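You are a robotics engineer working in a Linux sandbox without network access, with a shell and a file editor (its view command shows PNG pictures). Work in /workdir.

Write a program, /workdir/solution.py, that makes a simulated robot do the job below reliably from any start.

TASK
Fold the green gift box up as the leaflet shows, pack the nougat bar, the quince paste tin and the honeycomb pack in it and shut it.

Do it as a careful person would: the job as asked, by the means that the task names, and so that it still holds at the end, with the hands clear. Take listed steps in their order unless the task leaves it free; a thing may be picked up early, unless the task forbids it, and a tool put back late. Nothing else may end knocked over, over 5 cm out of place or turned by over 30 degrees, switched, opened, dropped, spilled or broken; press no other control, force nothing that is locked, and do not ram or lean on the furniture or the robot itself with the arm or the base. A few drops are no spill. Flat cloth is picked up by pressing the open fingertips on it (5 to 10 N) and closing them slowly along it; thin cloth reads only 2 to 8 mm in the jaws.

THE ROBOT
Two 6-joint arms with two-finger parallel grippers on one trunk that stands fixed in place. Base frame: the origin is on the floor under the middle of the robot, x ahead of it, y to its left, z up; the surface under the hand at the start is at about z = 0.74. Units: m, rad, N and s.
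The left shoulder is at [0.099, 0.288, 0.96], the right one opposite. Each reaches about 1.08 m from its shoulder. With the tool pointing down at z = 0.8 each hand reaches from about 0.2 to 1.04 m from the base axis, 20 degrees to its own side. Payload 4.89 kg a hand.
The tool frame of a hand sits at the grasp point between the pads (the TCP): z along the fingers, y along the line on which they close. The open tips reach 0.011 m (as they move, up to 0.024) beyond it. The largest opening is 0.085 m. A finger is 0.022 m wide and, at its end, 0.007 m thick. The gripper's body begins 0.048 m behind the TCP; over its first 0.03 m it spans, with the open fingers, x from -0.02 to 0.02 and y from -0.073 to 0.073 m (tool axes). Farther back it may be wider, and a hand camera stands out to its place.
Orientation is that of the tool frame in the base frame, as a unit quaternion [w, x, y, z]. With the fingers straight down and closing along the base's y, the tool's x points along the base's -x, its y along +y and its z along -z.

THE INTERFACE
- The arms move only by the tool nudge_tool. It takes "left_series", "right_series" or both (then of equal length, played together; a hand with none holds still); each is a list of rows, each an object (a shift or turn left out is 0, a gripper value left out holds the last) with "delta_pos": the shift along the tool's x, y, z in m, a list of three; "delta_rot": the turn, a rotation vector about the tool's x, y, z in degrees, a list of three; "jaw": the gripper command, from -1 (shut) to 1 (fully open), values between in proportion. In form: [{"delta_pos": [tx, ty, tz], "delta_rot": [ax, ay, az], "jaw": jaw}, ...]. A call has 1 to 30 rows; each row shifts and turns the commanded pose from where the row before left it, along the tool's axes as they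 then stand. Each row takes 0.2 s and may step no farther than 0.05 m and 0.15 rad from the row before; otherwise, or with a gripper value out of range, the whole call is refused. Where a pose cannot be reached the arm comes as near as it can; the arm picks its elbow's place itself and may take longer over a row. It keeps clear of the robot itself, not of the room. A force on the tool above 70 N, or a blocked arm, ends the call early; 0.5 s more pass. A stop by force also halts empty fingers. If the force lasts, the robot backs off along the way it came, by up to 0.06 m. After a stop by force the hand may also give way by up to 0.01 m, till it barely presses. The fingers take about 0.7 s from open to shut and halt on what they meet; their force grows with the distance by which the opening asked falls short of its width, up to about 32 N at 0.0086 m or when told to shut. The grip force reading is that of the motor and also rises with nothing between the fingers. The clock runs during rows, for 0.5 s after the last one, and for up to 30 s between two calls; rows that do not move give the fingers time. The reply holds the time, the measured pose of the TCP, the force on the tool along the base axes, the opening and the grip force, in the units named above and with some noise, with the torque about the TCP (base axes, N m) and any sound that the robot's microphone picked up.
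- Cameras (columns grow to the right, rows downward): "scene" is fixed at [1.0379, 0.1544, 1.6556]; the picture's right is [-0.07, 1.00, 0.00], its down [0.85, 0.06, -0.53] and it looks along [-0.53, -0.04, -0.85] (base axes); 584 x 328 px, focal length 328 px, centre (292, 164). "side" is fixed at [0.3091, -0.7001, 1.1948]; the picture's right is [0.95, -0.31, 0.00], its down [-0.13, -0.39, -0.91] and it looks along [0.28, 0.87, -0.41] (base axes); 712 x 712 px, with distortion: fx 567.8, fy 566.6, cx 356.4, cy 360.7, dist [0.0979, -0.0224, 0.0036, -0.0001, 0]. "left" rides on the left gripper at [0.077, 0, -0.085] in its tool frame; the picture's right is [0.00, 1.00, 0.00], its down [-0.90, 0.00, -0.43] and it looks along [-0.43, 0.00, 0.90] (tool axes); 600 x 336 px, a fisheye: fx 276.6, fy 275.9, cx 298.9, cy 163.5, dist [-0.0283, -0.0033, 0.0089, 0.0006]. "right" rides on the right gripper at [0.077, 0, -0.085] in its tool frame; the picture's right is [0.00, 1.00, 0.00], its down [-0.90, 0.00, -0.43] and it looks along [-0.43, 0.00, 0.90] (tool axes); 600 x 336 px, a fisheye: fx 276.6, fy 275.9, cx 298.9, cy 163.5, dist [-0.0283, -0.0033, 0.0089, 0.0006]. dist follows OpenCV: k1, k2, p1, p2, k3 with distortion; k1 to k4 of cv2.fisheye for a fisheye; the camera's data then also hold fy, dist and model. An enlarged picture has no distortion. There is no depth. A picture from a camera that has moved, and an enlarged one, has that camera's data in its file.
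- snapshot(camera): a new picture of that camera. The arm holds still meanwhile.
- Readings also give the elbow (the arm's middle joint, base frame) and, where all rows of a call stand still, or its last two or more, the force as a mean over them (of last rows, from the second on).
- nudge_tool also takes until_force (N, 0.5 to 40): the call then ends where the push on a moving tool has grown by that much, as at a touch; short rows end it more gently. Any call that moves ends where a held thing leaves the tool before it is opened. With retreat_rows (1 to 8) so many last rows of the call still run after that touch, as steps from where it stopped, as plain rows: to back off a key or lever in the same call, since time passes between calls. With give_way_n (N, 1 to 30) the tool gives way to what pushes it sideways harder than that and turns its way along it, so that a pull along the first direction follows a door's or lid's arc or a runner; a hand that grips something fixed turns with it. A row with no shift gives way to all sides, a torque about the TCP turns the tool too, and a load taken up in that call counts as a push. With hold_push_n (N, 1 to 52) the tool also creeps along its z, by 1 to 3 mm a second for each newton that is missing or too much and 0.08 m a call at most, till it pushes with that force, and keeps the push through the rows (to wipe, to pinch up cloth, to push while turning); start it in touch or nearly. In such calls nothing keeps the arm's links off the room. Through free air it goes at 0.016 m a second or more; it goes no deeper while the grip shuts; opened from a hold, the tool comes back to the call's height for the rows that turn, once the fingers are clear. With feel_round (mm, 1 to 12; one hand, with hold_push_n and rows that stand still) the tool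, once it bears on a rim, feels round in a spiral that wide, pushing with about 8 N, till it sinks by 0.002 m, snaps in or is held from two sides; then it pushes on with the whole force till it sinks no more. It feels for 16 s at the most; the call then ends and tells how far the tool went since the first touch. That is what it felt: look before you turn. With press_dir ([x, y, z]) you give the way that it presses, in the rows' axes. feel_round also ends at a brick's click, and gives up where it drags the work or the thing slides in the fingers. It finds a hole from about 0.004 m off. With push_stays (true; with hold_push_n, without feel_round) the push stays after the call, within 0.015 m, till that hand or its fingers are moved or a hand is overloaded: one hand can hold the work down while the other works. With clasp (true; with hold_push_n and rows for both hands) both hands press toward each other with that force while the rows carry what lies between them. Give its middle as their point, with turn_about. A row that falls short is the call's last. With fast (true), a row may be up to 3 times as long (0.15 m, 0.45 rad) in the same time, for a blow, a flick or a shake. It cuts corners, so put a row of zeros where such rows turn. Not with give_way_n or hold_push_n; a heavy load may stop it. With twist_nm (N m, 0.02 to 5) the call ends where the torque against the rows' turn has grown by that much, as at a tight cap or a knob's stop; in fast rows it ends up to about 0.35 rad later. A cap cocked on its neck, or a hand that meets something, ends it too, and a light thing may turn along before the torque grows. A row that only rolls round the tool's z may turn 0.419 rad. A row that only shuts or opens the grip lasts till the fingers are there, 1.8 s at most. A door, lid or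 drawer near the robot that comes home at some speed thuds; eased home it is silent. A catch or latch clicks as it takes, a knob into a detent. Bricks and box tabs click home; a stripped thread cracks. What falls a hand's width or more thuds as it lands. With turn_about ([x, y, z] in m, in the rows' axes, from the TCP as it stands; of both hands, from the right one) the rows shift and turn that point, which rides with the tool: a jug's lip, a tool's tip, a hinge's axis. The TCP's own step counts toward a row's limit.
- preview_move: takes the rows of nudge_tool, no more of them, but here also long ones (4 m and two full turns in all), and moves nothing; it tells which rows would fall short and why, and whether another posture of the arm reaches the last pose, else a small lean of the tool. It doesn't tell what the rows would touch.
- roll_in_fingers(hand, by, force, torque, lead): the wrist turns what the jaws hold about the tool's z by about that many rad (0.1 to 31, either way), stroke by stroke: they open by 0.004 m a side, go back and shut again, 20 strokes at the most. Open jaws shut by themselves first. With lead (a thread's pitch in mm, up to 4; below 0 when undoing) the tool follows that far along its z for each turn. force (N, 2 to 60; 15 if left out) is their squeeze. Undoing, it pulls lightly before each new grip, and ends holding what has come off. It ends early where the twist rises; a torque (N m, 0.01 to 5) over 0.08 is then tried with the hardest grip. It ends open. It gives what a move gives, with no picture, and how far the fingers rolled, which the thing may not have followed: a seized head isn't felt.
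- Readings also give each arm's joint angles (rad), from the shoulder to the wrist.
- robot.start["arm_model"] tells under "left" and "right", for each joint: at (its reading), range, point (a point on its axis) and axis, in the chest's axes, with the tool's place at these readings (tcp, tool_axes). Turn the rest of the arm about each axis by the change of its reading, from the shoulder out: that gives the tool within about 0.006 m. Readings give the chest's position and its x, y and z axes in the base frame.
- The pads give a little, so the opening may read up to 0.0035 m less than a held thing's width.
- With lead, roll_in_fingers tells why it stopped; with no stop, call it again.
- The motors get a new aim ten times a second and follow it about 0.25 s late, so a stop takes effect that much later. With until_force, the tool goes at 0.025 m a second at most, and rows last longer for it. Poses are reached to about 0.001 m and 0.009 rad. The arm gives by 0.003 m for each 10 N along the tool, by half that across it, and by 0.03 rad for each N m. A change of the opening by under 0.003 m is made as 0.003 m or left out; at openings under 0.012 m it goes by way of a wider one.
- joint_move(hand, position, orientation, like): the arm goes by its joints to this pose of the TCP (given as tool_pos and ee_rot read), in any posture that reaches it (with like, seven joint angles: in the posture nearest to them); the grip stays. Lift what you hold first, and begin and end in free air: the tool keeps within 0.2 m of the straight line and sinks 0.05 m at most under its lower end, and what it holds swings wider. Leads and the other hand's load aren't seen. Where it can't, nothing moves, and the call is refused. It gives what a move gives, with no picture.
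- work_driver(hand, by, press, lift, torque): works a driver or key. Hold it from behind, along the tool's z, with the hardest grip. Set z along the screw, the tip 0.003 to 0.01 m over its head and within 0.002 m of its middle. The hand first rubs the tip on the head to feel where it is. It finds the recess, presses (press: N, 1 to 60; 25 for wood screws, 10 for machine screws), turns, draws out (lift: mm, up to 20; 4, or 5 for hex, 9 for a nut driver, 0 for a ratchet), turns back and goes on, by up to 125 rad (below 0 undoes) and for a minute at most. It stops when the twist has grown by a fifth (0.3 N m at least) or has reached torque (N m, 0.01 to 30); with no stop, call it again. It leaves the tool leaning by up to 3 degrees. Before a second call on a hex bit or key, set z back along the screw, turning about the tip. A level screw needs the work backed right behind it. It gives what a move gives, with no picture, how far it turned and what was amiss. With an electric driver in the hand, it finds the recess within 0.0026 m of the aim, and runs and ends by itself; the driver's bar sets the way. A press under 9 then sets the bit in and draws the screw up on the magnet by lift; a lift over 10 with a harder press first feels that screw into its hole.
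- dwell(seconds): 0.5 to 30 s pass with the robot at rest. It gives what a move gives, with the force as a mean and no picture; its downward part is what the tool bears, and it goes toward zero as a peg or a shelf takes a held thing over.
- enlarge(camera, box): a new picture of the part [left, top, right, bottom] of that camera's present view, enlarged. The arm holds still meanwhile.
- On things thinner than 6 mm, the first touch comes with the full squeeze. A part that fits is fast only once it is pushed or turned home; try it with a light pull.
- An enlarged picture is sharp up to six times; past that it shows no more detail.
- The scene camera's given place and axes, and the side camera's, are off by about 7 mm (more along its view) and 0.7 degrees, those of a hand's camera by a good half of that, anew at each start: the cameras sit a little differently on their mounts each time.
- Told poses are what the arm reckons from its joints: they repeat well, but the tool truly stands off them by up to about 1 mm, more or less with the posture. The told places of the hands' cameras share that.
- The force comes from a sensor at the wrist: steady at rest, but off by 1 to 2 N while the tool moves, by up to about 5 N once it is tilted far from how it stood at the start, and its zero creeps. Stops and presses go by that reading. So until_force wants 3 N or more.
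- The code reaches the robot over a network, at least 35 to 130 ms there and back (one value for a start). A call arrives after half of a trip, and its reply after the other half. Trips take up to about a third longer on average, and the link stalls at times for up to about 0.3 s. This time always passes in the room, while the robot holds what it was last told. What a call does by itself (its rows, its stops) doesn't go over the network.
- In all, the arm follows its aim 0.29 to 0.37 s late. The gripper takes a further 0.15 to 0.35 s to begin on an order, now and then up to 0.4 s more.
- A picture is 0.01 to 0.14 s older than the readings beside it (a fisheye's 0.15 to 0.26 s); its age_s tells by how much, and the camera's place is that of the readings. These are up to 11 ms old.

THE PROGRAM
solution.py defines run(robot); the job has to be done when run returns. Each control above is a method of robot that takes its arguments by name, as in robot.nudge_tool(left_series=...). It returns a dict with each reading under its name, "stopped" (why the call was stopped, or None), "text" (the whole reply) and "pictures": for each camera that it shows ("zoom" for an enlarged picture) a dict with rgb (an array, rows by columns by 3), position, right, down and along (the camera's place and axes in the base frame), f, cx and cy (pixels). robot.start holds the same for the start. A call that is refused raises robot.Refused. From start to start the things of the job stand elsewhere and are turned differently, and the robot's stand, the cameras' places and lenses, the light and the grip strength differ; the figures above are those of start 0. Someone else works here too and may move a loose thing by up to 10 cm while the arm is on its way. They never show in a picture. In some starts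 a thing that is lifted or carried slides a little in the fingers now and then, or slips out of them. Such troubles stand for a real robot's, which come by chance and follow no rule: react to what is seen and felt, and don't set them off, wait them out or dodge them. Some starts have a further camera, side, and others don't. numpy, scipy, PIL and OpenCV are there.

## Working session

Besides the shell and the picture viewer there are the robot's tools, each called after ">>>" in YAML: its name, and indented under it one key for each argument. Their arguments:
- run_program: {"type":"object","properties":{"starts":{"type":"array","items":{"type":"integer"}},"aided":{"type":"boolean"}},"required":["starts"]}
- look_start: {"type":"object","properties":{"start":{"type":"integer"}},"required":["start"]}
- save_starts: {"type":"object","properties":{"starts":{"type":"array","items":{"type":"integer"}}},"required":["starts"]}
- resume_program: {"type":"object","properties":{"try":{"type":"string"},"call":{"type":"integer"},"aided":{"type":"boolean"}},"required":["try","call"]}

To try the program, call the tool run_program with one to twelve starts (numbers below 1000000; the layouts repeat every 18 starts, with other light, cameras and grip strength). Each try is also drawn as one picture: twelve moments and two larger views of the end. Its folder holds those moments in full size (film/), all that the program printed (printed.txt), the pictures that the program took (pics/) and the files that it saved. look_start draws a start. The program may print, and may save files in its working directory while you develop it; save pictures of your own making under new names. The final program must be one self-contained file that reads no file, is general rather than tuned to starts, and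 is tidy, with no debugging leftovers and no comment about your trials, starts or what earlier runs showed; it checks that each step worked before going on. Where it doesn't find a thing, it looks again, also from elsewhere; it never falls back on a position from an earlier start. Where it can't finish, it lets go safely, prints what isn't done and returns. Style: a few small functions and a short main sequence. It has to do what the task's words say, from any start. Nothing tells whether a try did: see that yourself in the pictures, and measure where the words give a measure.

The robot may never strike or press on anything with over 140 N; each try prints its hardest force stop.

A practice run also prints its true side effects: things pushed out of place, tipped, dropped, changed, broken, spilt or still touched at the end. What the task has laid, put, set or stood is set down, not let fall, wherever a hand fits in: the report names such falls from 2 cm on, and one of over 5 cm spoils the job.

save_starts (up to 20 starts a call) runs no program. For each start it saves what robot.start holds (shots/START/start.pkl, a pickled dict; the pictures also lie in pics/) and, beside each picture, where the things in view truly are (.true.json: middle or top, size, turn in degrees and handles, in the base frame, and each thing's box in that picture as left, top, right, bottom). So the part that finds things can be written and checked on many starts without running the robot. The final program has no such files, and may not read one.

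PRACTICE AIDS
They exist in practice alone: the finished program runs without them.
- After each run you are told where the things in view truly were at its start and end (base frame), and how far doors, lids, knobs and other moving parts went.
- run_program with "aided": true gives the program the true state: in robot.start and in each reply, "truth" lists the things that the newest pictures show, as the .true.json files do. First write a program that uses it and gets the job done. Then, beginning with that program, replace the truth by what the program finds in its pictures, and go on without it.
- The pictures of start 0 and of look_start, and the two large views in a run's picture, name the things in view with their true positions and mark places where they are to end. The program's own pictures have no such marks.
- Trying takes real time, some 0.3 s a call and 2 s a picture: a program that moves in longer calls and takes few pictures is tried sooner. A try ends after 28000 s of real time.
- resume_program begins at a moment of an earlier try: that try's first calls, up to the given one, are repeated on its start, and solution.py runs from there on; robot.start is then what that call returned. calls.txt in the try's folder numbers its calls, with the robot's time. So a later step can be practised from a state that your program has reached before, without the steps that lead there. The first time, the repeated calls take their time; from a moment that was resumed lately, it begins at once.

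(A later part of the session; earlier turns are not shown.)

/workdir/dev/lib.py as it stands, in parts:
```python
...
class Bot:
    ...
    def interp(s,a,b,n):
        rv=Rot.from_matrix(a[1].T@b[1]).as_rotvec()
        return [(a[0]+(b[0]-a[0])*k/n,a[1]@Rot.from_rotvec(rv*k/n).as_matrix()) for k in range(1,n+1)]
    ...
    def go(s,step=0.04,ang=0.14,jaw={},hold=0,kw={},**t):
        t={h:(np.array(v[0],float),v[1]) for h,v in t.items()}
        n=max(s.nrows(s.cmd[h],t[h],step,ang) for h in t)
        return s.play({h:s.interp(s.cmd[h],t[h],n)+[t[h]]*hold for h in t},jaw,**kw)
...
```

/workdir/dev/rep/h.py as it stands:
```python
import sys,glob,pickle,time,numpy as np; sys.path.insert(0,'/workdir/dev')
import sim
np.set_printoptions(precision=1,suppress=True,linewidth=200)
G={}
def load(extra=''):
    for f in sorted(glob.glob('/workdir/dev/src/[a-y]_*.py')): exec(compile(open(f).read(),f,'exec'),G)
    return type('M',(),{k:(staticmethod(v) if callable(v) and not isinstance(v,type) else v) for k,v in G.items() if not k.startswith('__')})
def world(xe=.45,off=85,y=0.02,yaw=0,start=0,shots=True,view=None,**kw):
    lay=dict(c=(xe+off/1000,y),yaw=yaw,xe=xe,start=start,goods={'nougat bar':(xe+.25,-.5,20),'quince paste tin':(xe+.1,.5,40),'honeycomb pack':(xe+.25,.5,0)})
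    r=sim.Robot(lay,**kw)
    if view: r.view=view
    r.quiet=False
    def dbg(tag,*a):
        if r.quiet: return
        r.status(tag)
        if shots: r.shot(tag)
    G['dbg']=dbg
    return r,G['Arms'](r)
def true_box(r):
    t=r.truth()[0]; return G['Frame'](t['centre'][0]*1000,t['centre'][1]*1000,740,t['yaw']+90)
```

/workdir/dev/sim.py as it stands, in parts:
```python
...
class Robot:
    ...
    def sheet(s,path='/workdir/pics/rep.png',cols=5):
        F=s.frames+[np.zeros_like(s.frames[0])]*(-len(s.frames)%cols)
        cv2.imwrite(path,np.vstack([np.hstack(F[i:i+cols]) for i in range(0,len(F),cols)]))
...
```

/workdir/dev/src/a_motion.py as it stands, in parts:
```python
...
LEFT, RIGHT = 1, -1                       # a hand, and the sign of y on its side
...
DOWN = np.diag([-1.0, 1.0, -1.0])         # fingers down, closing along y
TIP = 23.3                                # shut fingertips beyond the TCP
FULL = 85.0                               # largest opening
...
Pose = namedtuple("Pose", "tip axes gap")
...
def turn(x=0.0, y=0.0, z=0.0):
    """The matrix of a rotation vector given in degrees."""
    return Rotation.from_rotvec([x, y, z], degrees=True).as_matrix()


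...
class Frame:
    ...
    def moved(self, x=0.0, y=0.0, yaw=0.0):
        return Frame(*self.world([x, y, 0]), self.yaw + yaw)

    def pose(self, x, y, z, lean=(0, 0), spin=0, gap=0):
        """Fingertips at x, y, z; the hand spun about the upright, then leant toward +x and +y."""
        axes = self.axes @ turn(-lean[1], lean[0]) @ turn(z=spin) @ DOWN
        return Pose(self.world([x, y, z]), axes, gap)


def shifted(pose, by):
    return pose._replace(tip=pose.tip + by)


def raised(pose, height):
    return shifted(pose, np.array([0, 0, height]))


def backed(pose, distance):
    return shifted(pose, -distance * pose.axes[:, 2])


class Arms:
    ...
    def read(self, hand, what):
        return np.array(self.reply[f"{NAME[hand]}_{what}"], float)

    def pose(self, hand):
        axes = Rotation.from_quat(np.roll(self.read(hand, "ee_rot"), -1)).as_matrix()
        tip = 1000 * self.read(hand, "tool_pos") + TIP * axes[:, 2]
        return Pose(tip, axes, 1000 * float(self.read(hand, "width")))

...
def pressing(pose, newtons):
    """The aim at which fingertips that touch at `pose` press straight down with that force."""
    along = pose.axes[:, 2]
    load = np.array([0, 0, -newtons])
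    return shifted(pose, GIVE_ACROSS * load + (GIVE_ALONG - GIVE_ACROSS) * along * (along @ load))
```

View /workdir/pics/rep.png

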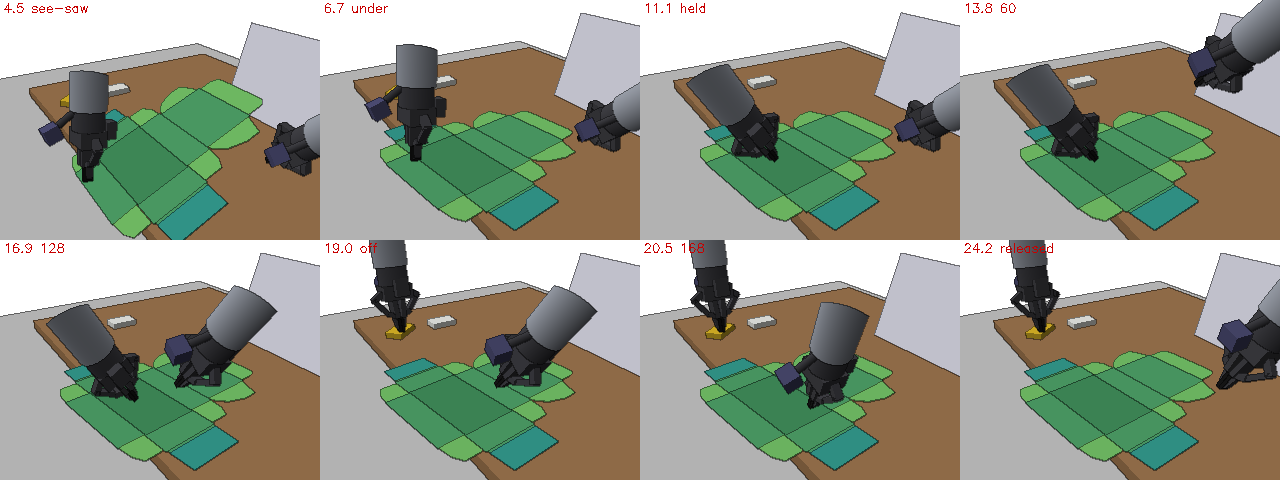

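```bash
cd /workdir && cat > dev/src/c_fold.py <<'EOF'
CARD, WALL = 3.0, 65.0
HALF_X, HALF_Y = 66.5, 108.3
EAR_Y = 105.0


def hold(arms, hand, box, x, y, lean=(0, 0), spin=0, above=110, others=None):
    """Pins the card to the table with one hand; gives the pose at which it touches."""
    touch = box.pose(x, y, CARD + 6 * sin(np.hypot(*lean)), lean, spin)
    arms.go({hand: [raised(touch, above), raised(touch, 10)], **(others or {})})
    arms.go({hand: [touch, pressing(touch, 20)]}, step=8)
    return touch


def drag(arms, hand, box, touch, by):
    """Slides the held box along its x; gives its new frame and the new touching pose."""
    touch = shifted(touch, by * box.axes[:, 0])
    arms.go({hand: [pressing(touch, 12)]}, step=12)
    arms.go({hand: [pressing(touch, 20)]})
    return box.moved(by), touch


def swing(hinge, angle, radius, behind, sense):
    """Distance and height of a point `behind` a flap that points along `sense` when flat."""
    return (hinge + sense * (radius * cos(angle) + behind * sin(angle)),
            CARD / 2 + radius * sin(angle) - behind * cos(angle))


def raise_back_wall(arms, box):
    ramp = (0, -45)

    def pusher(angle, y=-66):
        x, z = swing(HALF_X, angle, 212, np.interp(angle, [0, 90, 130, 170], [22, 12, 12, 6]), 1)
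        return box.pose(x, y, max(z, 14), ramp)

    tip_up = box.pose(-120, 35, -6, spin=-90)
    arms.go({LEFT: [raised(tip_up, 80), raised(tip_up, 16)], RIGHT: [raised(pusher(0, -125), 80), pusher(0, -125)]})
    arms.go({LEFT: [tip_up]}, step=6)
    dbg('see-saw')
    arms.go({RIGHT: [pusher(0)]}, step=25)
    arms.go({LEFT: [raised(tip_up, 16)]}, step=8)
    dbg('under')
    touch = hold(arms, LEFT, box, -30, 30, lean=(-30, 0), spin=-90, above=25)
    dbg('held')
    arms.go({RIGHT: [pusher(a) for a in range(10, 61, 10)]}, step=30)
    dbg('60')
    arms.go({RIGHT: [pusher(a) for a in range(70, 111, 10)]}, step=40)
    dbg('110')
    arms.go({LEFT: [backed(touch, 15)]})
    hold(arms, LEFT, box, 20, 215, lean=(0, 15), spin=-90, above=30)
    dbg('flap')
    arms.go({RIGHT: [pusher(a) for a in range(120, 171, 10)]}, step=40)
    dbg('170')
    arms.go({RIGHT: [pusher(a) for a in range(160, 69, -10)]})
    dbg('70')
    arms.go({RIGHT: [pusher(65, -130)]})
    dbg('released')


def raise_front_wall(arms, box):
    def pusher(angle, radius, behind, lean):
        x, z = swing(-HALF_X, angle, radius, behind, -1)
        return box.pose(x, -50, z, (lean, -10), 90)

    arms.go({LEFT: [raised(arms.aim[LEFT], 90)], RIGHT: [box.pose(-40, -230, 180, (0, -20), 30)]})
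    touch = hold(arms, LEFT, box, 10, 60, lean=(0, 15), above=90, others={RIGHT: [box.pose(-125, -100, 80, (-30, -10), 90)]})
    box, touch = drag(arms, LEFT, box, touch, 25)
    dbg('held')
    arms.go({RIGHT: [pusher(0, 90, -20, -35), pusher(0, 80, 22, -35), pusher(0, 58, 26, -35)]}, step=30)
    dbg('under')
    arms.go({RIGHT: [pusher(*p) for p in ((15, 58, 22, -35), (30, 56, 18, -35), (45, 54, 13, -35), (60, 52, 9, -35))]}, step=12)
    dbg('60')
    arms.go({RIGHT: [pusher(*p) for p in ((75, 52, 8, -33), (90, 52, 8, -30), (110, 52, 8, -22), (130, 52, 7, -14), (150, 52, 6, -7), (170, 52, 3, 0))]}, step=14)
    dbg('170')
    arms.go({RIGHT: [pusher(*p) for p in ((150, 52, 6, -7), (130, 52, 7, -14), (110, 52, 8, -22), (90, 52, 8, -30), (70, 56, 12, -33), (70, 90, 15, -30))]}, step=20)
    dbg('released')
    return box, touch


EOF
cat > dev/rep/t1.py <<'EOF'
from h import *
M=load(); r,arms=world(xe=.35,off=60,view=[(-.35,-.65,.42,.0,0,.05,46)])
M.raise_back_wall(arms,true_box(r)); M.raise_front_wall(arms,true_box(r)); r.sheet(cols=5)
EOF
cd dev/rep && time python3 t1.py
```

```text
[4s] see-saw | FW=-3 | box [0.4093, 0.0201, 0.7475] 0.0 5.7
     touch: L_pad~FW 2.5
[6s] under | FW=-2 | box [0.4061, 0.0291, 0.7416] 4.5 0.1
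     touch: L_pad~FW 2.7, R_bracket~TF 1.4
[9s] held | FW=-1 | box [0.4062, 0.0292, 0.7415] 4.6 0.0
     touch: L_pad~box 19.9
[12s] 60 |  | box [0.4067, 0.0292, 0.7415] 4.7 0.0
     touch: L_pad~box 25.5
[13s] 110 |  | box [0.4069, 0.0292, 0.7415] 4.7 0.0
     touch: L_pad~box 18.2
[17s] flap |  | box [0.4068, 0.0293, 0.7416] 4.7 0.0
     touch: L_pad~LIW 30.4
[19s] 170 |  | box [0.4067, 0.0293, 0.7416] 4.6 0.0
     touch: L_pad~LIW 34.0
[21s] 70 |  | box [0.4064, 0.0294, 0.7416] 4.6 0.0
     touch: L_pad~LIW 38.9
[22s] released |  | box [0.4063, 0.0294, 0.7416] 4.6 0.0
     touch: L_pad~LIW 38.9Traceback (most recent call last):
  File "/workdir/dev/rep/t1.py", line 3, in <module>
    M.raise_back_wall(arms,true_box(r)); M.raise_front_wall(arms,true_box(r)); r.sheet(cols=5)
                                         ~~~~~~~~~~~~~~~~~~^^^^^^^^^^^^^^^^^^
  File "/workdir/dev/src/c_fold.py", line 66, in raise_front_wall
    box, touch = drag(arms, LEFT, box, touch, 25)
                 ~~~~^^^^^^^^^^^^^^^^^^^^^^^^^^^^
  File "/workdir/dev/src/c_fold.py", line 17, in drag
    arms.go({hand: [pressing(touch, 12)]}, step=12)
    ~~~~~~~^^^^^^^^^^^^^^^^^^^^^^^^^^^^^^^^^^^^^^^^
  File "/workdir/dev/src/a_motion.py", line 125, in go
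    raise Trouble(f"a move was stopped: {self.reply['stopped']}")
Trouble: a move was stopped: force

real	0m3.181s
user	0m3.195s
sys	0m0.092s
```

View /workdir/pics/rep.png

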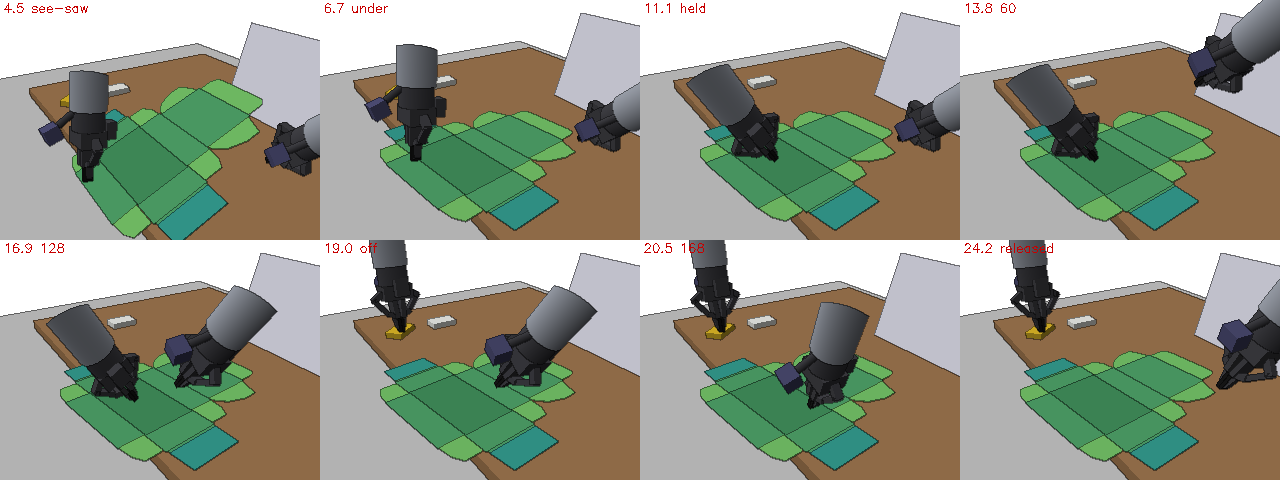

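```bash
cd /workdir && python3 - <<'EOF'
s=open('dev/src/a_motion.py').read()
s=s.replace('''    def pose(self, x, y, z, lean=(0, 0), spin=0, gap=0):
        """Fingertips at x, y, z; the hand spun about the upright, then leant toward +x and +y."""
        axes = self.axes @ turn(-lean[1], lean[0]) @ turn(z=spin) @ DOWN
        return Pose(self.world([x, y, z]), axes, gap)
''','''    def pose(self, x, y, z, lean=(0, 0), spin=0, gap=0, finger=0):
        """Fingertips at x, y, z; the hand spun about the upright, then leant toward +x and +y.

        With finger +1 or -1 the point is the tip of the finger on that side of the tool's y.
        """
        axes = self.axes @ turn(-lean[1], lean[0]) @ turn(z=spin) @ DOWN
        reach = np.sqrt(57.5 ** 2 - (gap / 2 - 5.65) ** 2) - 34
        return Pose(self.world([x, y, z]) - axes @ [0, finger * (gap / 2 + 2.5), reach - TIP], axes, gap)
''')
open('dev/src/a_motion.py','w').write(s)
s=open('dev/src/c_fold.py').read()
a=s.index('    tip_up = box.pose'); b=s.index("    arms.go({RIGHT: [pusher(a) for a in range(10")
s=s[:a]+'''    def rocker(z, lean, finger):
        return box.pose(-73 + 45 * finger, 30, z, (lean, 0), -90, FULL, finger)

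    arms.go({LEFT: [rocker(90, -15, -1), rocker(10, -15, -1)], RIGHT: [raised(pusher(0, -125), 80), pusher(0, -125)]})
    arms.go({LEFT: [rocker(-7, -15, -1)]}, step=6)
    dbg('see-saw')
    arms.go({RIGHT: [pusher(0)]}, step=25)
    dbg('under')
    touch = rocker(CARD, 1, 1)
    arms.go({LEFT: [rocker(CARD, -5, 1), pressing(touch, 24)]}, step=5)
    dbg('held')
'''+s[b:]
s=s.replace("range(70, 111, 10)","range(70, 101, 10)").replace("range(120, 171, 10)","range(110, 171, 10)").replace("max(z, 14)","max(z, 9)").replace("y=-66","y=-70").replace("[22, 12, 12, 6]","[30, 12, 12, 6]")
s=s.replace("    box, touch = drag(arms, LEFT, box, touch, 25)\n","")
open('dev/src/c_fold.py','w').write(s)
EOF
cat > dev/rep/t1.py <<'EOF'
from h import *
M=load(); r,arms=world(xe=.35,off=78,view=[(-.35,-.65,.42,.0,0,.05,46)])
try: M.raise_back_wall(arms,true_box(r)); M.raise_front_wall(arms,true_box(r))
finally: r.sheet(cols=5)
EOF
cd dev/rep && time python3 t1.py
```

```text
[4s] see-saw | FW=-4 | box [0.426, 0.02, 0.7546] 0.0 9.2
     touch: L_pad~FW 2.8
[6s] under | FW=-4 BW=-1 | box [0.4262, 0.0223, 0.754] 1.1 8.7
     touch: L_pad~FW 3.4, R_knuckle~TF 1.8
[7s] held | FW=-3 BW=1 lid=2 | box [0.4263, 0.0227, 0.75] 1.2 5.9
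     touch: L_pad~FW 4.9, R_link~lid 1.2, L_pad~box 9.4, R_bracket~TF 1.0
[9s] 60 | FW=-1 BW=21 lid=10 | box [0.4064, 0.0291, 0.7622] 3.0 20.1
     touch: L_pad~box 12.5, L_pad~FW 2.5, R_bracket~TF 5.4, R_pad~lid 7.1
[11s] 110 | FW=-1 BW=68 lid=7 | box [0.3959, 0.0311, 0.7566] 0.5 18.1
     touch: L_pad~box 20.2, R_pad~lid 3.5, R_bracket~TF 2.8, R_pad~TF 1.8, R_pad~RLW 1.4
[14s] flap | BW=12 lid=-1 | box [0.3809, 0.1002, 0.7415] -12.3 0.0
     touch: R_pad~lid 2.9, L_pad~box 7.6, R_knuckle~TF 1.3, L_coupler~BW 4.3, L_knuckle~BW 3.1, L_pad~LOW 24.3
[16s] 170 | BW=12 lid=-1 | box [0.3808, 0.1003, 0.7415] -12.4 0.0
     touch: L_pad~LOW 34.2
[19s] 70 | BW=11 lid=-1 | box [0.3807, 0.1003, 0.7415] -12.4 0.0
     touch: L_pad~LOW 36.9
[20s] released | BW=11 lid=-1 | box [0.3807, 0.1003, 0.7415] -12.4 0.0
     touch: L_pad~LOW 23.5
[25s] held | BW=12 lid=-1 | box [0.3807, 0.1001, 0.7415] -12.4 0.0
     touch: L_pad~LOW 7.6, L_pad~box 23.1Traceback (most recent call last):
  File "/workdir/dev/rep/t1.py", line 3, in <module>
    try: M.raise_back_wall(arms,true_box(r)); M.raise_front_wall(arms,true_box(r))
                                              ~~~~~~~~~~~~~~~~~~^^^^^^^^^^^^^^^^^^
  File "/workdir/dev/src/c_fold.py", line 69, in raise_front_wall
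    arms.go({RIGHT: [pusher(0, 90, -20, -35), pusher(0, 80, 22, -35), pusher(0, 58, 26, -35)]}, step=30)
    ~~~~~~~^^^^^^^^^^^^^^^^^^^^^^^^^^^^^^^^^^^^^^^^^^^^^^^^^^^^^^^^^^^^^^^^^^^^^^^^^^^^^^^^^^^^^^^^^^^^^
  File "/workdir/dev/src/a_motion.py", line 129, in go
    raise Trouble(f"a move was stopped: {self.reply['stopped']}")
Trouble: a move was stopped: force

real	0m3.451s
user	0m3.388s
sys	0m0.112s
```

View /workdir/pics/rep.png

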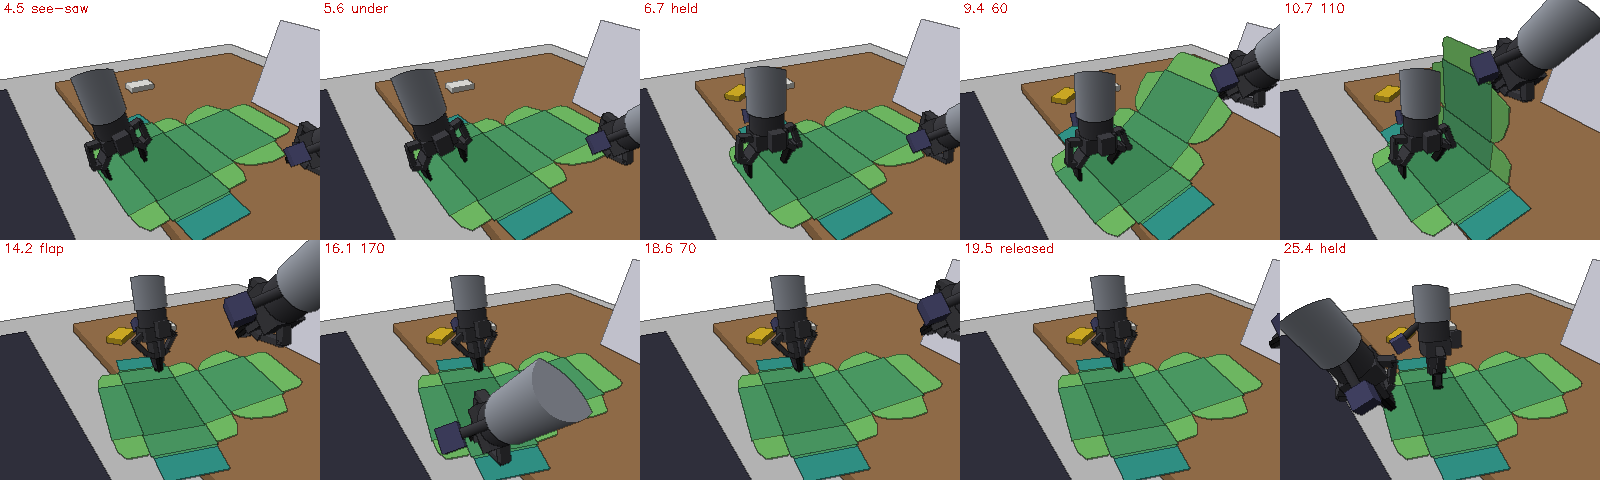

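```bash
cd /workdir; head -12 runs/006_start0/printed.txt | cut -c1-260; sed -n 1,22p dev/e3.py
```

```text
 left p [0.4661 0.104  0.8622] err [0.2519 0.2241 0.1172] rerr [-0.02 -0.06 -0.18] F [-1.1, -0.7, -0.5] w 0.0853 t 3.2
 right p [0.2703 0.1039 0.8569] err [0.1306 0.5806 0.283 ] rerr [ 0.22 -0.05  0.06] F [3.7, -2.2, -1.1] w 0.0 t 3.2
 left p [0.4666 0.1037 0.7565] err [ 0.7519 -0.0759  9.    ] rerr [ 0.01 -0.51 -0.17] F [-6.5, 1.7, 26.1] w 0.0856 t 7.3
under |  | box [0.45, 0.082, 0.741] -84.0 0 n 16
cmd 0 Fn -0.88 Fr 13.39 |  | box [0.455, 0.082, 0.741] -84.0 0 n 16
cmd 5 Fn -2.77 Fr 12.01 | FW=5 | box [0.455, 0.082, 0.741] -84.0 0 n 16
cmd 10 Fn -4.59 Fr 11.65 | FW=10 | box [0.455, 0.082, 0.741] -85.0 0 n 16
cmd 15 Fn -5.36 Fr 11.67 | FW=14 | box [0.455, 0.082, 0.741] -84.0 0 n 16
cmd 20 Fn -5.00 Fr 9.59 | FW=20 | box [0.455, 0.082, 0.741] -84.0 0 n 16
cmd 30 Fn -5.20 Fr 9.62 | FW=31 | box [0.455, 0.082, 0.741] -84.0 0 n 16
cmd 20 Fn -2.02 Fr 0.65 | FW=23 | box [0.455, 0.082, 0.741] -84.0 0 n 16
cmd 10 Fn -0.34 Fr 0.30 | FW=14 | box [0.455, 0.082, 0.741] -84.0 0 n 16
def run(robot):
    b=Bot(robot); T=b.truth(); B=Box(T['box']['centre'],T['box']['yaw']+90)
    zl=[-sd(20),0,-cd(20)]
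    zr=[sd(45),0,-cd(45)]; yr=[1,0,0]
    b.go(left=B.tool([10,20,100],zl,[0,1,0]),right=B.tool([-160,40,100],zr,yr),jaw=dict(left=1,right=-1)); b.show('left'); b.show('right')
    b.go(left=B.tool([10,20,5],zl,[0,1,0]),right=B.tool([-150,40,-12],zr,yr))
    b.touch('left',[0,0,-1],0.02); p,R=b.cmd['left']; b.go(left=(p-[0,0,0.010],R),hold=2); b.show('left')
    F0=b.F('right')
    b.ang('under','side')
    def tip(a): o,u=push2d(a,45,65,15); return [-66.5-o,40,1.5+u]
    def arc(a0,a1): b.play({'right':[B.tool(tip(a),zr,yr) for a in np.linspace(a0,a1,int(abs(a1-a0)/4)+2)]})
    prev=0
    for a in (0,5,10,15,20,30,20,10,0,45,60,50,40,30,20,90,80,70,60,50,40,110,90,80,70,60,130,110,100,90,80):
        arc(prev,a); prev=a
        F=B.R.T@(b.F('right',1.0)-F0); b.ang(f'cmd {a} Fn {F[0]*sd(a)+F[2]*cd(a):.2f} Fr {-F[0]*cd(a)+F[2]*sd(a):.2f}')
        if a in (45,130): b.zoom('side',B.p(-40,0,30),0.15)
    for k in range(3):
        b.F('right',20); b.ang('wait')
    b.zoom('side',B.p(-40,0,30),0.15)
```

```bash
cd /workdir; cat dev/e4.py; cut -c1-200 runs/007_start0/printed.txt; cut -c1-200 runs/007_start11/printed.txt | head -40
```

```text
def expA(b,B):
    zr=[sd(45),0,-cd(45)]; yr=[1,0,0]
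    RL=B.R@DOWN
    b.go(left=(B.p(10,0,22),RL),right=(np.array([0.45,-0.28,0.92]),rot([0,0,1],-90)@DOWN),jaw=dict(left=1,right=1))
    b.zoom('side',[0.45,-0.28,0.99],0.13)
    b.touch('left',[0,0,-1],0.02); F0=np.array([0,0,0]); p,R=b.cmd['left']; p=p-[0,0,0.004]
    b.go(left=(p,R),right=b.cmd['right'],jaw=dict(right=-1),hold=3); b.show('left'); print(MF(b,'left'))
    b.zoom('side',[0.45,-0.28,0.99],0.13); b.ang('pressed','scene')
    p=p+B.R@[-0.012,0,0]; b.go(left=(p,R),right=(b.cmd['right'][0],rot([0,0,1],-18)@DOWN),step=0.006,hold=2); b.show('left'); b.ang(f'drag {MF(b,"left")}')
    b.zoom('side',[0.45,-0.28,0.99],0.13); b.ang('','scene')
    R=rot([0,0,1],-12)@R; b.go(left=(p,R),ang=0.07,hold=2); b.show('left'); T=b.ang(f'twist {MF(b,"left")} {b.last["left_torque"]}')
    B=Box(T['box']['centre'],T['box']['yaw']+90)
    zl=[-sd(15),0,-cd(15)]
    def tip(a,s=10): o,u=push2d(a,45,65,s,8.0 if a<46 else 6); return [-66.5-o,-40,1.5+u]
    b.go(left=(p+[0,0,0.012],R),right=B.tool([-160,-40,60],zr,yr))
    b.go(left=pt(B,[25,30,5],zl,[0,1,0],[0,0,13]),right=B.tool(np.add(tip(0),[-6,0,0]),zr,yr))
    F0=np.array(b.last['right_force'])
    b.go(left=pt(B,[25,30,-7],zl,[0,1,0],[0,0,13]),hold=2); b.show('left')
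    def zt(a): e=45 if a<100 else 45-(a-100)*0.5; return [sd(e),0,-cd(e)]
    def tip2(a):
        if a<100: return tip(a)
        return [-66.5-55*cd(a)-5*sd(a),-40,1.5+55*sd(a)-5*cd(a)]
    def arc(a0,a1): b.play({'right':[B.tool(tip2(a),zt(a),yr) for a in list(np.linspace(a0,a1,int(abs(a1-a0)/12)+2))+[a1]]})
    prev=0
    for a in (60,150,70,110,130,150,168,80):
        arc(prev,a); prev=a
        F=B.R.T@(np.array(b.last['right_force'])-F0); b.ang(f'cmd {a} Fn {F[0]*sd(a)+F[2]*cd(a):.2f} Fr {-F[0]*cd(a)+F[2]*sd(a):.2f}')
        if a==168: b.zoom('side',B.p(-40,0,30),0.15); b.ang('','scene')
def expB(b,B):
    zl=[0,-sd(15),-cd(15)]; yl=[-1,0,0]
    zr=lambda t:[0,sd(t),-cd(t)]; yr=[0,1,0]; off=[0,-42.65,10.1]
    b.go(left=pt(B,[0,10,60],zl,yl,[0,0,13]),right=pt(B,[0,-252,60],zr(15),yr,off),jaw=dict(left=1,right=1))
    b.go(left=pt(B,[0,10,-5],zl,yl,[0,0,13]),right=pt(B,[0,-252,6],zr(15),yr,off),step=0.02,hold=1); b.show('left')
    b.touch('right',[0,0,-1],0.012); b.show('right'); p,R=b.meas('right'); print('edge at',B.R.T@(p+R@np.array(off)/1000-B.c))
    b.touch('right',B.R@[0,1,0],0.016); p,R=b.cmd['right']; E=B.R.T@(p+R@np.array(off)/1000-B.c)*1000; print('edge at',E); F0=np.array(b.last['right_force'])
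    L=-108.3-E[1]-1.0
    def P(a,L=L): return [0,-108.3-L*cd(a),E[2]+L*sd(a)]
    def rep(tag): b.ang(f'{tag} {B.R.T@(np.array(b.last["right_force"])-F0)}')
    b.go(right=pt(B,P(0),zr(15),yr,off)); rep('in'); b.ang('','side')
    for a,t in((3,15),(8,20),(15,35),(25,45)):
        b.go(right=pt(B,P(a,L-a*0.02),zr(t),yr,off),step=0.008,ang=0.08); rep(f'lift {a}')
    b.zoom('side',B.p(0,-190,30),0.12)
    b.go(right=pt(B,np.add(P(25),np.array(zr(45))*15),zr(45),yr,off),step=0.008); rep('under')
    b.play({'right':[pt(B,P(a,115),zr(45),yr,off) for a in (35,45)]+[pt(B,P(a,115),zr(90-a),yr,off) for a in (52,60,68,76,84,90)]}); rep('up'); b.ang('','side')
    b.go(right=pt(B,[0,-220,120],zr(10),yr,off),jaw=dict(right=-1)); rep('free')
    # tuck flap with the shut finger
    zx=lambda t:[-sd(t),0,-cd(t)]; yx=[1,0,0]; off=[0,-4.7,23.3]
    b.go(right=pt(B,[328,-40,120],zx(7),yx,off)); b.go(right=pt(B,[328,-40,6],zx(7),yx,off))
    b.touch('right',[0,0,-1],0.012); b.touch('right',B.R@[-1,0,0],0.016); p,R=b.cmd['right']; E=B.R.T@(p+R@np.array(off)/1000-B.c)*1000; print('edge at',E); F0=np.array(b.last['right_force'])
    L=E[0]-66.5-1.0
    def P(a): return [66.5+(L-a*0.03)*cd(a),-40,E[2]+L*sd(a)]
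    b.go(right=pt(B,P(0),zx(7),yx,off)); rep('in'); b.ang('','scene')
    for a,t in((2,7),(6,15),(15,30)):
        b.go(right=pt(B,P(a),zx(t),yx,off),step=0.01,ang=0.08); rep(f'lift {a}')
    b.zoom('side',B.p(250,0,40),0.2)
def run(robot):
    b=Bot(robot); T=b.truth(); B=Box(T['box']['centre'],T['box']['yaw']+90)
    (expA if B.c[0]<0.5 else expB)(b,B)
 left p [0.4604 0.083  0.754 ] err [ 0.4548 -0.0453  3.8   ] rerr [-0.12  0.11 -0.16] F [-2.2, 0.8, 10.6] w 0.0856 t 6.3
[-2.19  0.8  10.31]
pressed |  | box [0.45, 0.082, 0.741] -84.0 0 n 16
 left p [0.4505 0.0813 0.7538] err [ 2.489  -0.4909  3.6   ] rerr [-0.22 -0.13 -0.16] F [3.1, 1.0, 8.3] w 0.0856 t 9.3
drag [3.2  0.82 8.65] |  | box [0.441, 0.081, 0.741] -84.0 0 n 16
 |  | box [0.441, 0.081, 0.741] -84.0 0 n 16
 left p [0.4495 0.0817 0.7537] err [ 1.489  -0.0909  3.5   ] rerr [-0.12 -0.11  0.61] F [0.2, -0.1, 8.9] w 0.0861 t 11.1
twist [ 0.32 -0.2   8.91] [0.05, 0.02, 0.25] |  | box [0.441, 0.081, 0.741] -84.0 0 n 16
 left p [0.4666 0.1133 0.7559] err [ 0.5266 -0.5006 10.343 ] rerr [ 0.01 -0.51  0.01] F [-9.4, 1.7, 28.7] w 0.0856 t 16.4
cmd 60 Fn -0.07 Fr -0.54 |  | box [0.446, 0.081, 0.741] -83.0 0 n 16
cmd 150 Fn -1.28 Fr -0.82 |  | box [0.446, 0.081, 0.741] -83.0 0 n 16
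cmd 70 Fn 1.34 Fr 0.26 |  | box [0.446, 0.081, 0.741] -83.0 0 n 16
cmd 110 Fn -0.17 Fr -0.28 |  | box [0.446, 0.081, 0.741] -83.0 0 n 16
cmd 130 Fn -0.84 Fr -0.57 |  | box [0.446, 0.081, 0.741] -83.0 0 n 16
cmd 150 Fn -0.98 Fr -0.90 |  | box [0.446, 0.081, 0.741] -83.0 0 n 16
cmd 168 Fn -8.64 Fr -13.22 |  | box [0.446, 0.081, 0.741] -83.0 0 n 16
 |  | box [0.446, 0.081, 0.741] -83.0 0 n 16
cmd 80 Fn 1.18 Fr -0.31 |  | box [0.446, 0.081, 0.741] -83.0 0 n 16
 left p [ 0.6268 -0.0326  0.7557] err [0.1005 0.0537 8.143 ] rerr [ 0.13 -0.02 -0.27] F [-4.7, 1.1, 19.8] w 0.0856 t 4.7
 right p [ 0.6142 -0.2583  0.7625] err [-0.6306  0.8249  0.    ] rerr [-0.05  0.18 -0.1 ] F [-0.4, 0.0, -0.5] w 0.0852 t 6.1
edge at [-0.0008 -0.2512  0.0017]
edge at [   0.     -242.1431    1.7055]
in [-0.205   0.0894 -1.2   ] |  | box [0.627, -0.043, 0.741] -93.0 0 n 16
 |  | box [0.627, -0.043, 0.741] -93.0 0 n 16
lift 3 [ 0.2154 -0.2891 -2.2   ] |  | box [0.627, -0.043, 0.742] -93.0 0 n 16
lift 8 [ 0.0209 -0.3995 -1.7   ] |  | box [0.627, -0.043, 0.742] -93.0 0 n 16
lift 15 [-0.6781 -0.4361 -1.2   ] |  | box [0.627, -0.043, 0.742] -93.0 0 n 16
lift 25 [-1.0723 -0.5569 -1.2   ] |  | box [0.627, -0.043, 0.741] -93.0 0 n 16
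under [-1.1774 -0.4623 -0.9   ] |  | box [0.627, -0.043, 0.741] -93.0 0 n 16
up [ -0.2603 -12.2304  13.5   ] |  | box [0.627, -0.042, 0.741] -93.0 0 n 16
 |  | box [0.627, -0.042, 0.741] -93.0 0 n 16
free [ 0.3153 -0.2839 -1.3   ] |  | box [0.627, -0.042, 0.741] -93.0 0 n 16
edge at [271.4855 -40.       4.1465]
in [ 1.7029 -0.0109  0.6   ] |  | box [0.626, -0.042, 0.742] -93.0 0 n 16
 |  | box [0.626, -0.042, 0.742] -93.0 0 n 16
lift 2 [ 1.1774  0.4623 -1.5   ] |  | box [0.626, -0.042, 0.742] -93.0 0 n 16
lift 6 [ 1.4665  0.6777 -1.1   ] |  | box [0.626, -0.042, 0.741] -93.0 0 n 16
lift 15 [ 1.2878  0.2678 -1.7   ] |  | box [0.626, -0.042, 0.742] -93.0 0 n 16
```

```bash
cd /workdir && cat > dev/src/c_fold.py <<'EOF'
CARD, WALL = 3.0, 65.0
HALF_X, HALF_Y = 66.5, 108.3
EAR_Y, FLAP_Y = 105.0, 243.0
PAD = 10.8                                # half the width of a finger


def hold(arms, hand, box, x, y, lean=(0, 0), spin=0, above=110, force=22, others=None):
    """Pins the card to the table with one hand; gives the pose at which it touches."""
    touch = box.pose(x, y, CARD + 6 * sin(np.hypot(*lean)), lean, spin)
    arms.go({hand: [raised(touch, above), raised(touch, 10)], **(others or {})})
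    arms.go({hand: [touch, pressing(touch, force)]}, step=8)
    return touch


def drag(arms, hand, box, touch, by):
    """Slides the held box along its x; gives its new frame and the new touching pose."""
    touch = shifted(touch, by * box.axes[:, 0])
    arms.go({hand: [pressing(touch, 12)]}, step=12)
    arms.go({hand: [pressing(touch, 20)]})
    return box.moved(by), touch


def swing(hinge, angle, radius, behind, sense):
    """Distance and height of a point `behind` a flap that points along `sense` when flat."""
    return (hinge + sense * (radius * cos(angle) + behind * sin(angle)),
            CARD / 2 + radius * sin(angle) - behind * cos(angle))


def raise_back_wall(arms, box):
    def lifter(angle, bite):
        x, z = swing(HALF_X, angle, 178.5 - bite, 1.5, 1)
        return box.pose(x + PAD * cos(20), -125 - PAD * sin(20), z, spin=-20)

    def pusher(angle, y=-70):
        x, z = swing(HALF_X, angle, 212, np.interp(angle, [0, 90, 130, 170], [40, 12, 12, 6]), 1)
        return box.pose(x, y, max(z, 9), (0, -45))

    touch = hold(arms, LEFT, box, -30, 0, (-20, 0), -90, force=26, others={RIGHT: [raised(lifter(0, -7), 80), raised(lifter(0, -7), 8)]})
    arms.go({RIGHT: [raised(lifter(0, -7), -0.7), raised(lifter(0, 4), -0.7)]}, step=5)
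    dbg('bite')
    arms.go({RIGHT: [lifter(a, 4) for a in (2, 5, 10, 20, 30, 42)]}, step=12)
    dbg('lifted')
    arms.go({RIGHT: [lifter(40, -20), box.pose(250, -190, 120, (0, -30)), pusher(18, -125), pusher(18)]})
    dbg('under')
    arms.go({RIGHT: [pusher(a) for a in range(30, 111, 10)]}, step=40)
    dbg('110')
    arms.go({LEFT: [backed(touch, 15)]})
    hold(arms, LEFT, box, 20, 215, (0, 15), -90, above=30, force=14)
    arms.go({RIGHT: [pusher(a) for a in range(120, 171, 10)]}, step=40)
    dbg('170')
    arms.go({RIGHT: [pusher(a) for a in range(160, 59, -10)] + [pusher(55, -130)]})
    dbg('released')


def raise_front_wall(arms, box):
    def pusher(angle, radius, behind, lean):
        x, z = swing(-HALF_X, angle, radius, behind, -1)
        return box.pose(x, -50, z, (lean, -10), 90)

    arms.go({LEFT: [raised(arms.aim[LEFT], 90)], RIGHT: [box.pose(100, -260, 180, (0, -20), 30)]})
    touch = hold(arms, LEFT, box, 10, 60, (0, 15), above=90, force=26, others={RIGHT: [box.pose(-100, -200, 100, (-30, -10), 90), pusher(0, 90, -30, -35)]})
    arms.go({RIGHT: [pusher(0, 88, 20, -35), pusher(0, 60, 24, -35)]}, step=30)
    dbg('under')
    arms.go({RIGHT: [pusher(*p) for p in ((15, 59, 21, -35), (30, 57, 17, -35), (45, 54, 13, -35), (60, 52, 9, -35), (75, 52, 8, -33), (90, 52, 8, -30), (110, 52, 8, -22), (130, 52, 7, -14), (150, 52, 6, -7), (170, 52, 3, 0))]}, step=14)
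    dbg('170')
    arms.go({RIGHT: [pusher(*p) for p in ((150, 52, 6, -7), (130, 52, 7, -14), (110, 52, 8, -22), (90, 52, 8, -30), (70, 56, 12, -33), (70, 95, 15, -30))]}, step=20)
    dbg('released')


def fold_ears(arms, box, side):
    """The hand of that side pushes its two ears round, well past square."""
    def pusher(end, angle, radius, behind, lean, z=22):
        x = HALF_X - radius * sin(angle) + behind * cos(angle)
        y = EAR_Y + radius * cos(angle) + behind * sin(angle)
        return box.pose(end * x, side * y, z, (end * lean[0], side * lean[1]))

    for end in (-1, 1):
        way = [pusher(end, *p) for p in ((0, 50, 30, (10, 40)), (25, 50, 13, (5, 40)), (50, 46, 12, (0, 35)), (75, 44, 11, (-5, 28)), (100, 44, 11, (-8, 20)),
                                         (125, 44, 12, (-10, 12)), (145, 44, 13, (-12, 6)), (163, 44, 13, (-12, 0)))]
        arms.go({side: [box.pose(end * 60, side * 230, 110, (0, side * 40)), shifted(way[0], box.axes @ [0, side * 30, 20]), way[0]]})
        arms.go({side: way[1:]}, step=14)
        dbg('ear')
        arms.go({side: [way[-2], way[-3], raised(way[-3], 65)]}, step=20)
        dbg('released')


def raise_side_wall(arms, box, side):
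    def lifter(angle, bite):
        y, z = swing(HALF_Y, angle, FLAP_Y - HALF_Y - bite, 1.5, 1)
        return box.pose(0, side * (y + PAD), z, spin=-90 * side)

    arms.go({side: [raised(lifter(0, -7), 100), raised(lifter(0, -7), 8)]})
    arms.go({side: [raised(lifter(0, -7), -0.7), raised(lifter(0, 3.5), -0.7)]}, step=5)
    dbg('bite')
    arms.go({side: [lifter(a, 3.5) for a in (2, 5, 10, 20, 30, 45)]}, step=12)
    dbg('lifted')
    arms.go({side: [lifter(42, -25)]})
    dbg('released')


def roll_side_wall(arms, box, side):
    def at(y, z, lean, gap=0):
        return box.pose(-4, side * y, z, (0, side * lean), 0, gap, -side if gap else 0)

    arms.go({side: [at(270, 100, 35), at(250, 20, 45), at(222, 25, 45)]})
    arms.go({side: [at(*p) for p in ((205, 62, 45), (180, 88, 45), (150, 104, 42), (118, 112, 38))]}, step=20)
    dbg('upright')
    arms.go({side: [at(*p) for p in ((92, 114, 32), (73, 103, 22), (62, 86, 10), (58, 68, 0))]}, step=12)
    dbg('level')
    arms.go({side: [at(56, 62, 0, 56)]})
    dbg('open')
    arms.go({side: [at(58, 40, 0, 54), at(66, 20, 0, 46), at(76, 10, 0, 36)]}, step=10)
    dbg('down')
    shut = box.pose(-4, side * 104.9, 10)
    arms.go({side: [shut._replace(gap=12), shut, shut, shut]}, step=4)
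    dbg('shut')
    arms.go({side: [shut._replace(gap=40)] * 3 + [raised(shut._replace(gap=40), 100)]})
    dbg('released')


EOF
cat > dev/rep/t1.py <<'EOF'
from h import *
M=load(); r,arms=world(xe=.35,off=95,view=[(-.35,-.65,.42,.0,0,.05,42)]); B=lambda:true_box(r)
try:
    M.raise_back_wall(arms,B()); M.raise_front_wall(arms,B())
    M.fold_ears(arms,B(),-1)
finally: r.sheet(cols=5)
EOF
cd dev/rep && time python3 t1.py
```

```text
[6s] bite |  | box [0.4439, 0.0202, 0.7415] -0.3 0.0
     touch: L_pad~box 52.0, R_pad~table 12.5, R_pad~RLW 25.5
[9s] lifted | BW=1 lid=-1 RLW=1 | box [0.443, 0.0203, 0.7415] -0.5 0.0
     touch: R_pad~RLW 11.8, L_pad~box 33.9
[12s] under | lid=-1 RLW=1 | box [0.443, 0.0202, 0.7415] -0.5 0.1
     touch: L_pad~box 43.7
[16s] 110 | BW=1 lid=-1 | box [0.443, 0.0203, 0.7415] -0.5 0.0
     touch: L_pad~box 26.1
[21s] 170 |  | box [0.443, 0.0206, 0.7415] -0.5 0.0
     touch: L_pad~LIW 26.0
[24s] released |  | box [0.4429, 0.0208, 0.7415] -0.5 0.0
     touch: L_pad~LIW 27.0
[32s] under | FW=1 | box [0.4457, 0.0211, 0.7415] 0.5 0.0
     touch: L_pad~box 28.4, R_bracket~FW 4.9Traceback (most recent call last):
  File "/workdir/dev/rep/t1.py", line 4, in <module>
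    M.raise_back_wall(arms,B()); M.raise_front_wall(arms,B())
                                 ~~~~~~~~~~~~~~~~~~^^^^^^^^^^
  File "/workdir/dev/src/c_fold.py", line 64, in raise_front_wall
    arms.go({RIGHT: [pusher(*p) for p in ((15, 59, 21, -35), (30, 57, 17, -35), (45, 54, 13, -35), (60, 52, 9, -35), (75, 52, 8, -33), (90, 52, 8, -30), (110, 52, 8, -22), (130, 52, 7, -14), (150, 52, 6, -7), (170, 52, 3, 0))]}, step=14)
    ~~~~~~~^^^^^^^^^^^^^^^^^^^^^^^^^^^^^^^^^^^^^^^^^^^^^^^^^^^^^^^^^^^^^^^^^^^^^^^^^^^^^^^^^^^^^^^^^^^^^^^^^^^^^^^^^^^^^^^^^^^^^^^^^^^^^^^^^^^^^^^^^^^^^^^^^^^^^^^^^^^^^^^^^^^^^^^^^^^^^^^^^^^^^^^^^^^^^^^^^^^^^^^^^^^^^^^^^^^^^^^^^^^^^^^^^^
  File "/workdir/dev/src/a_motion.py", line 129, in go
    raise Trouble(f"a move was stopped: {self.reply['stopped']}")
Trouble: a move was stopped: force

real	0m4.082s
user	0m3.881s
sys	0m0.142s
```

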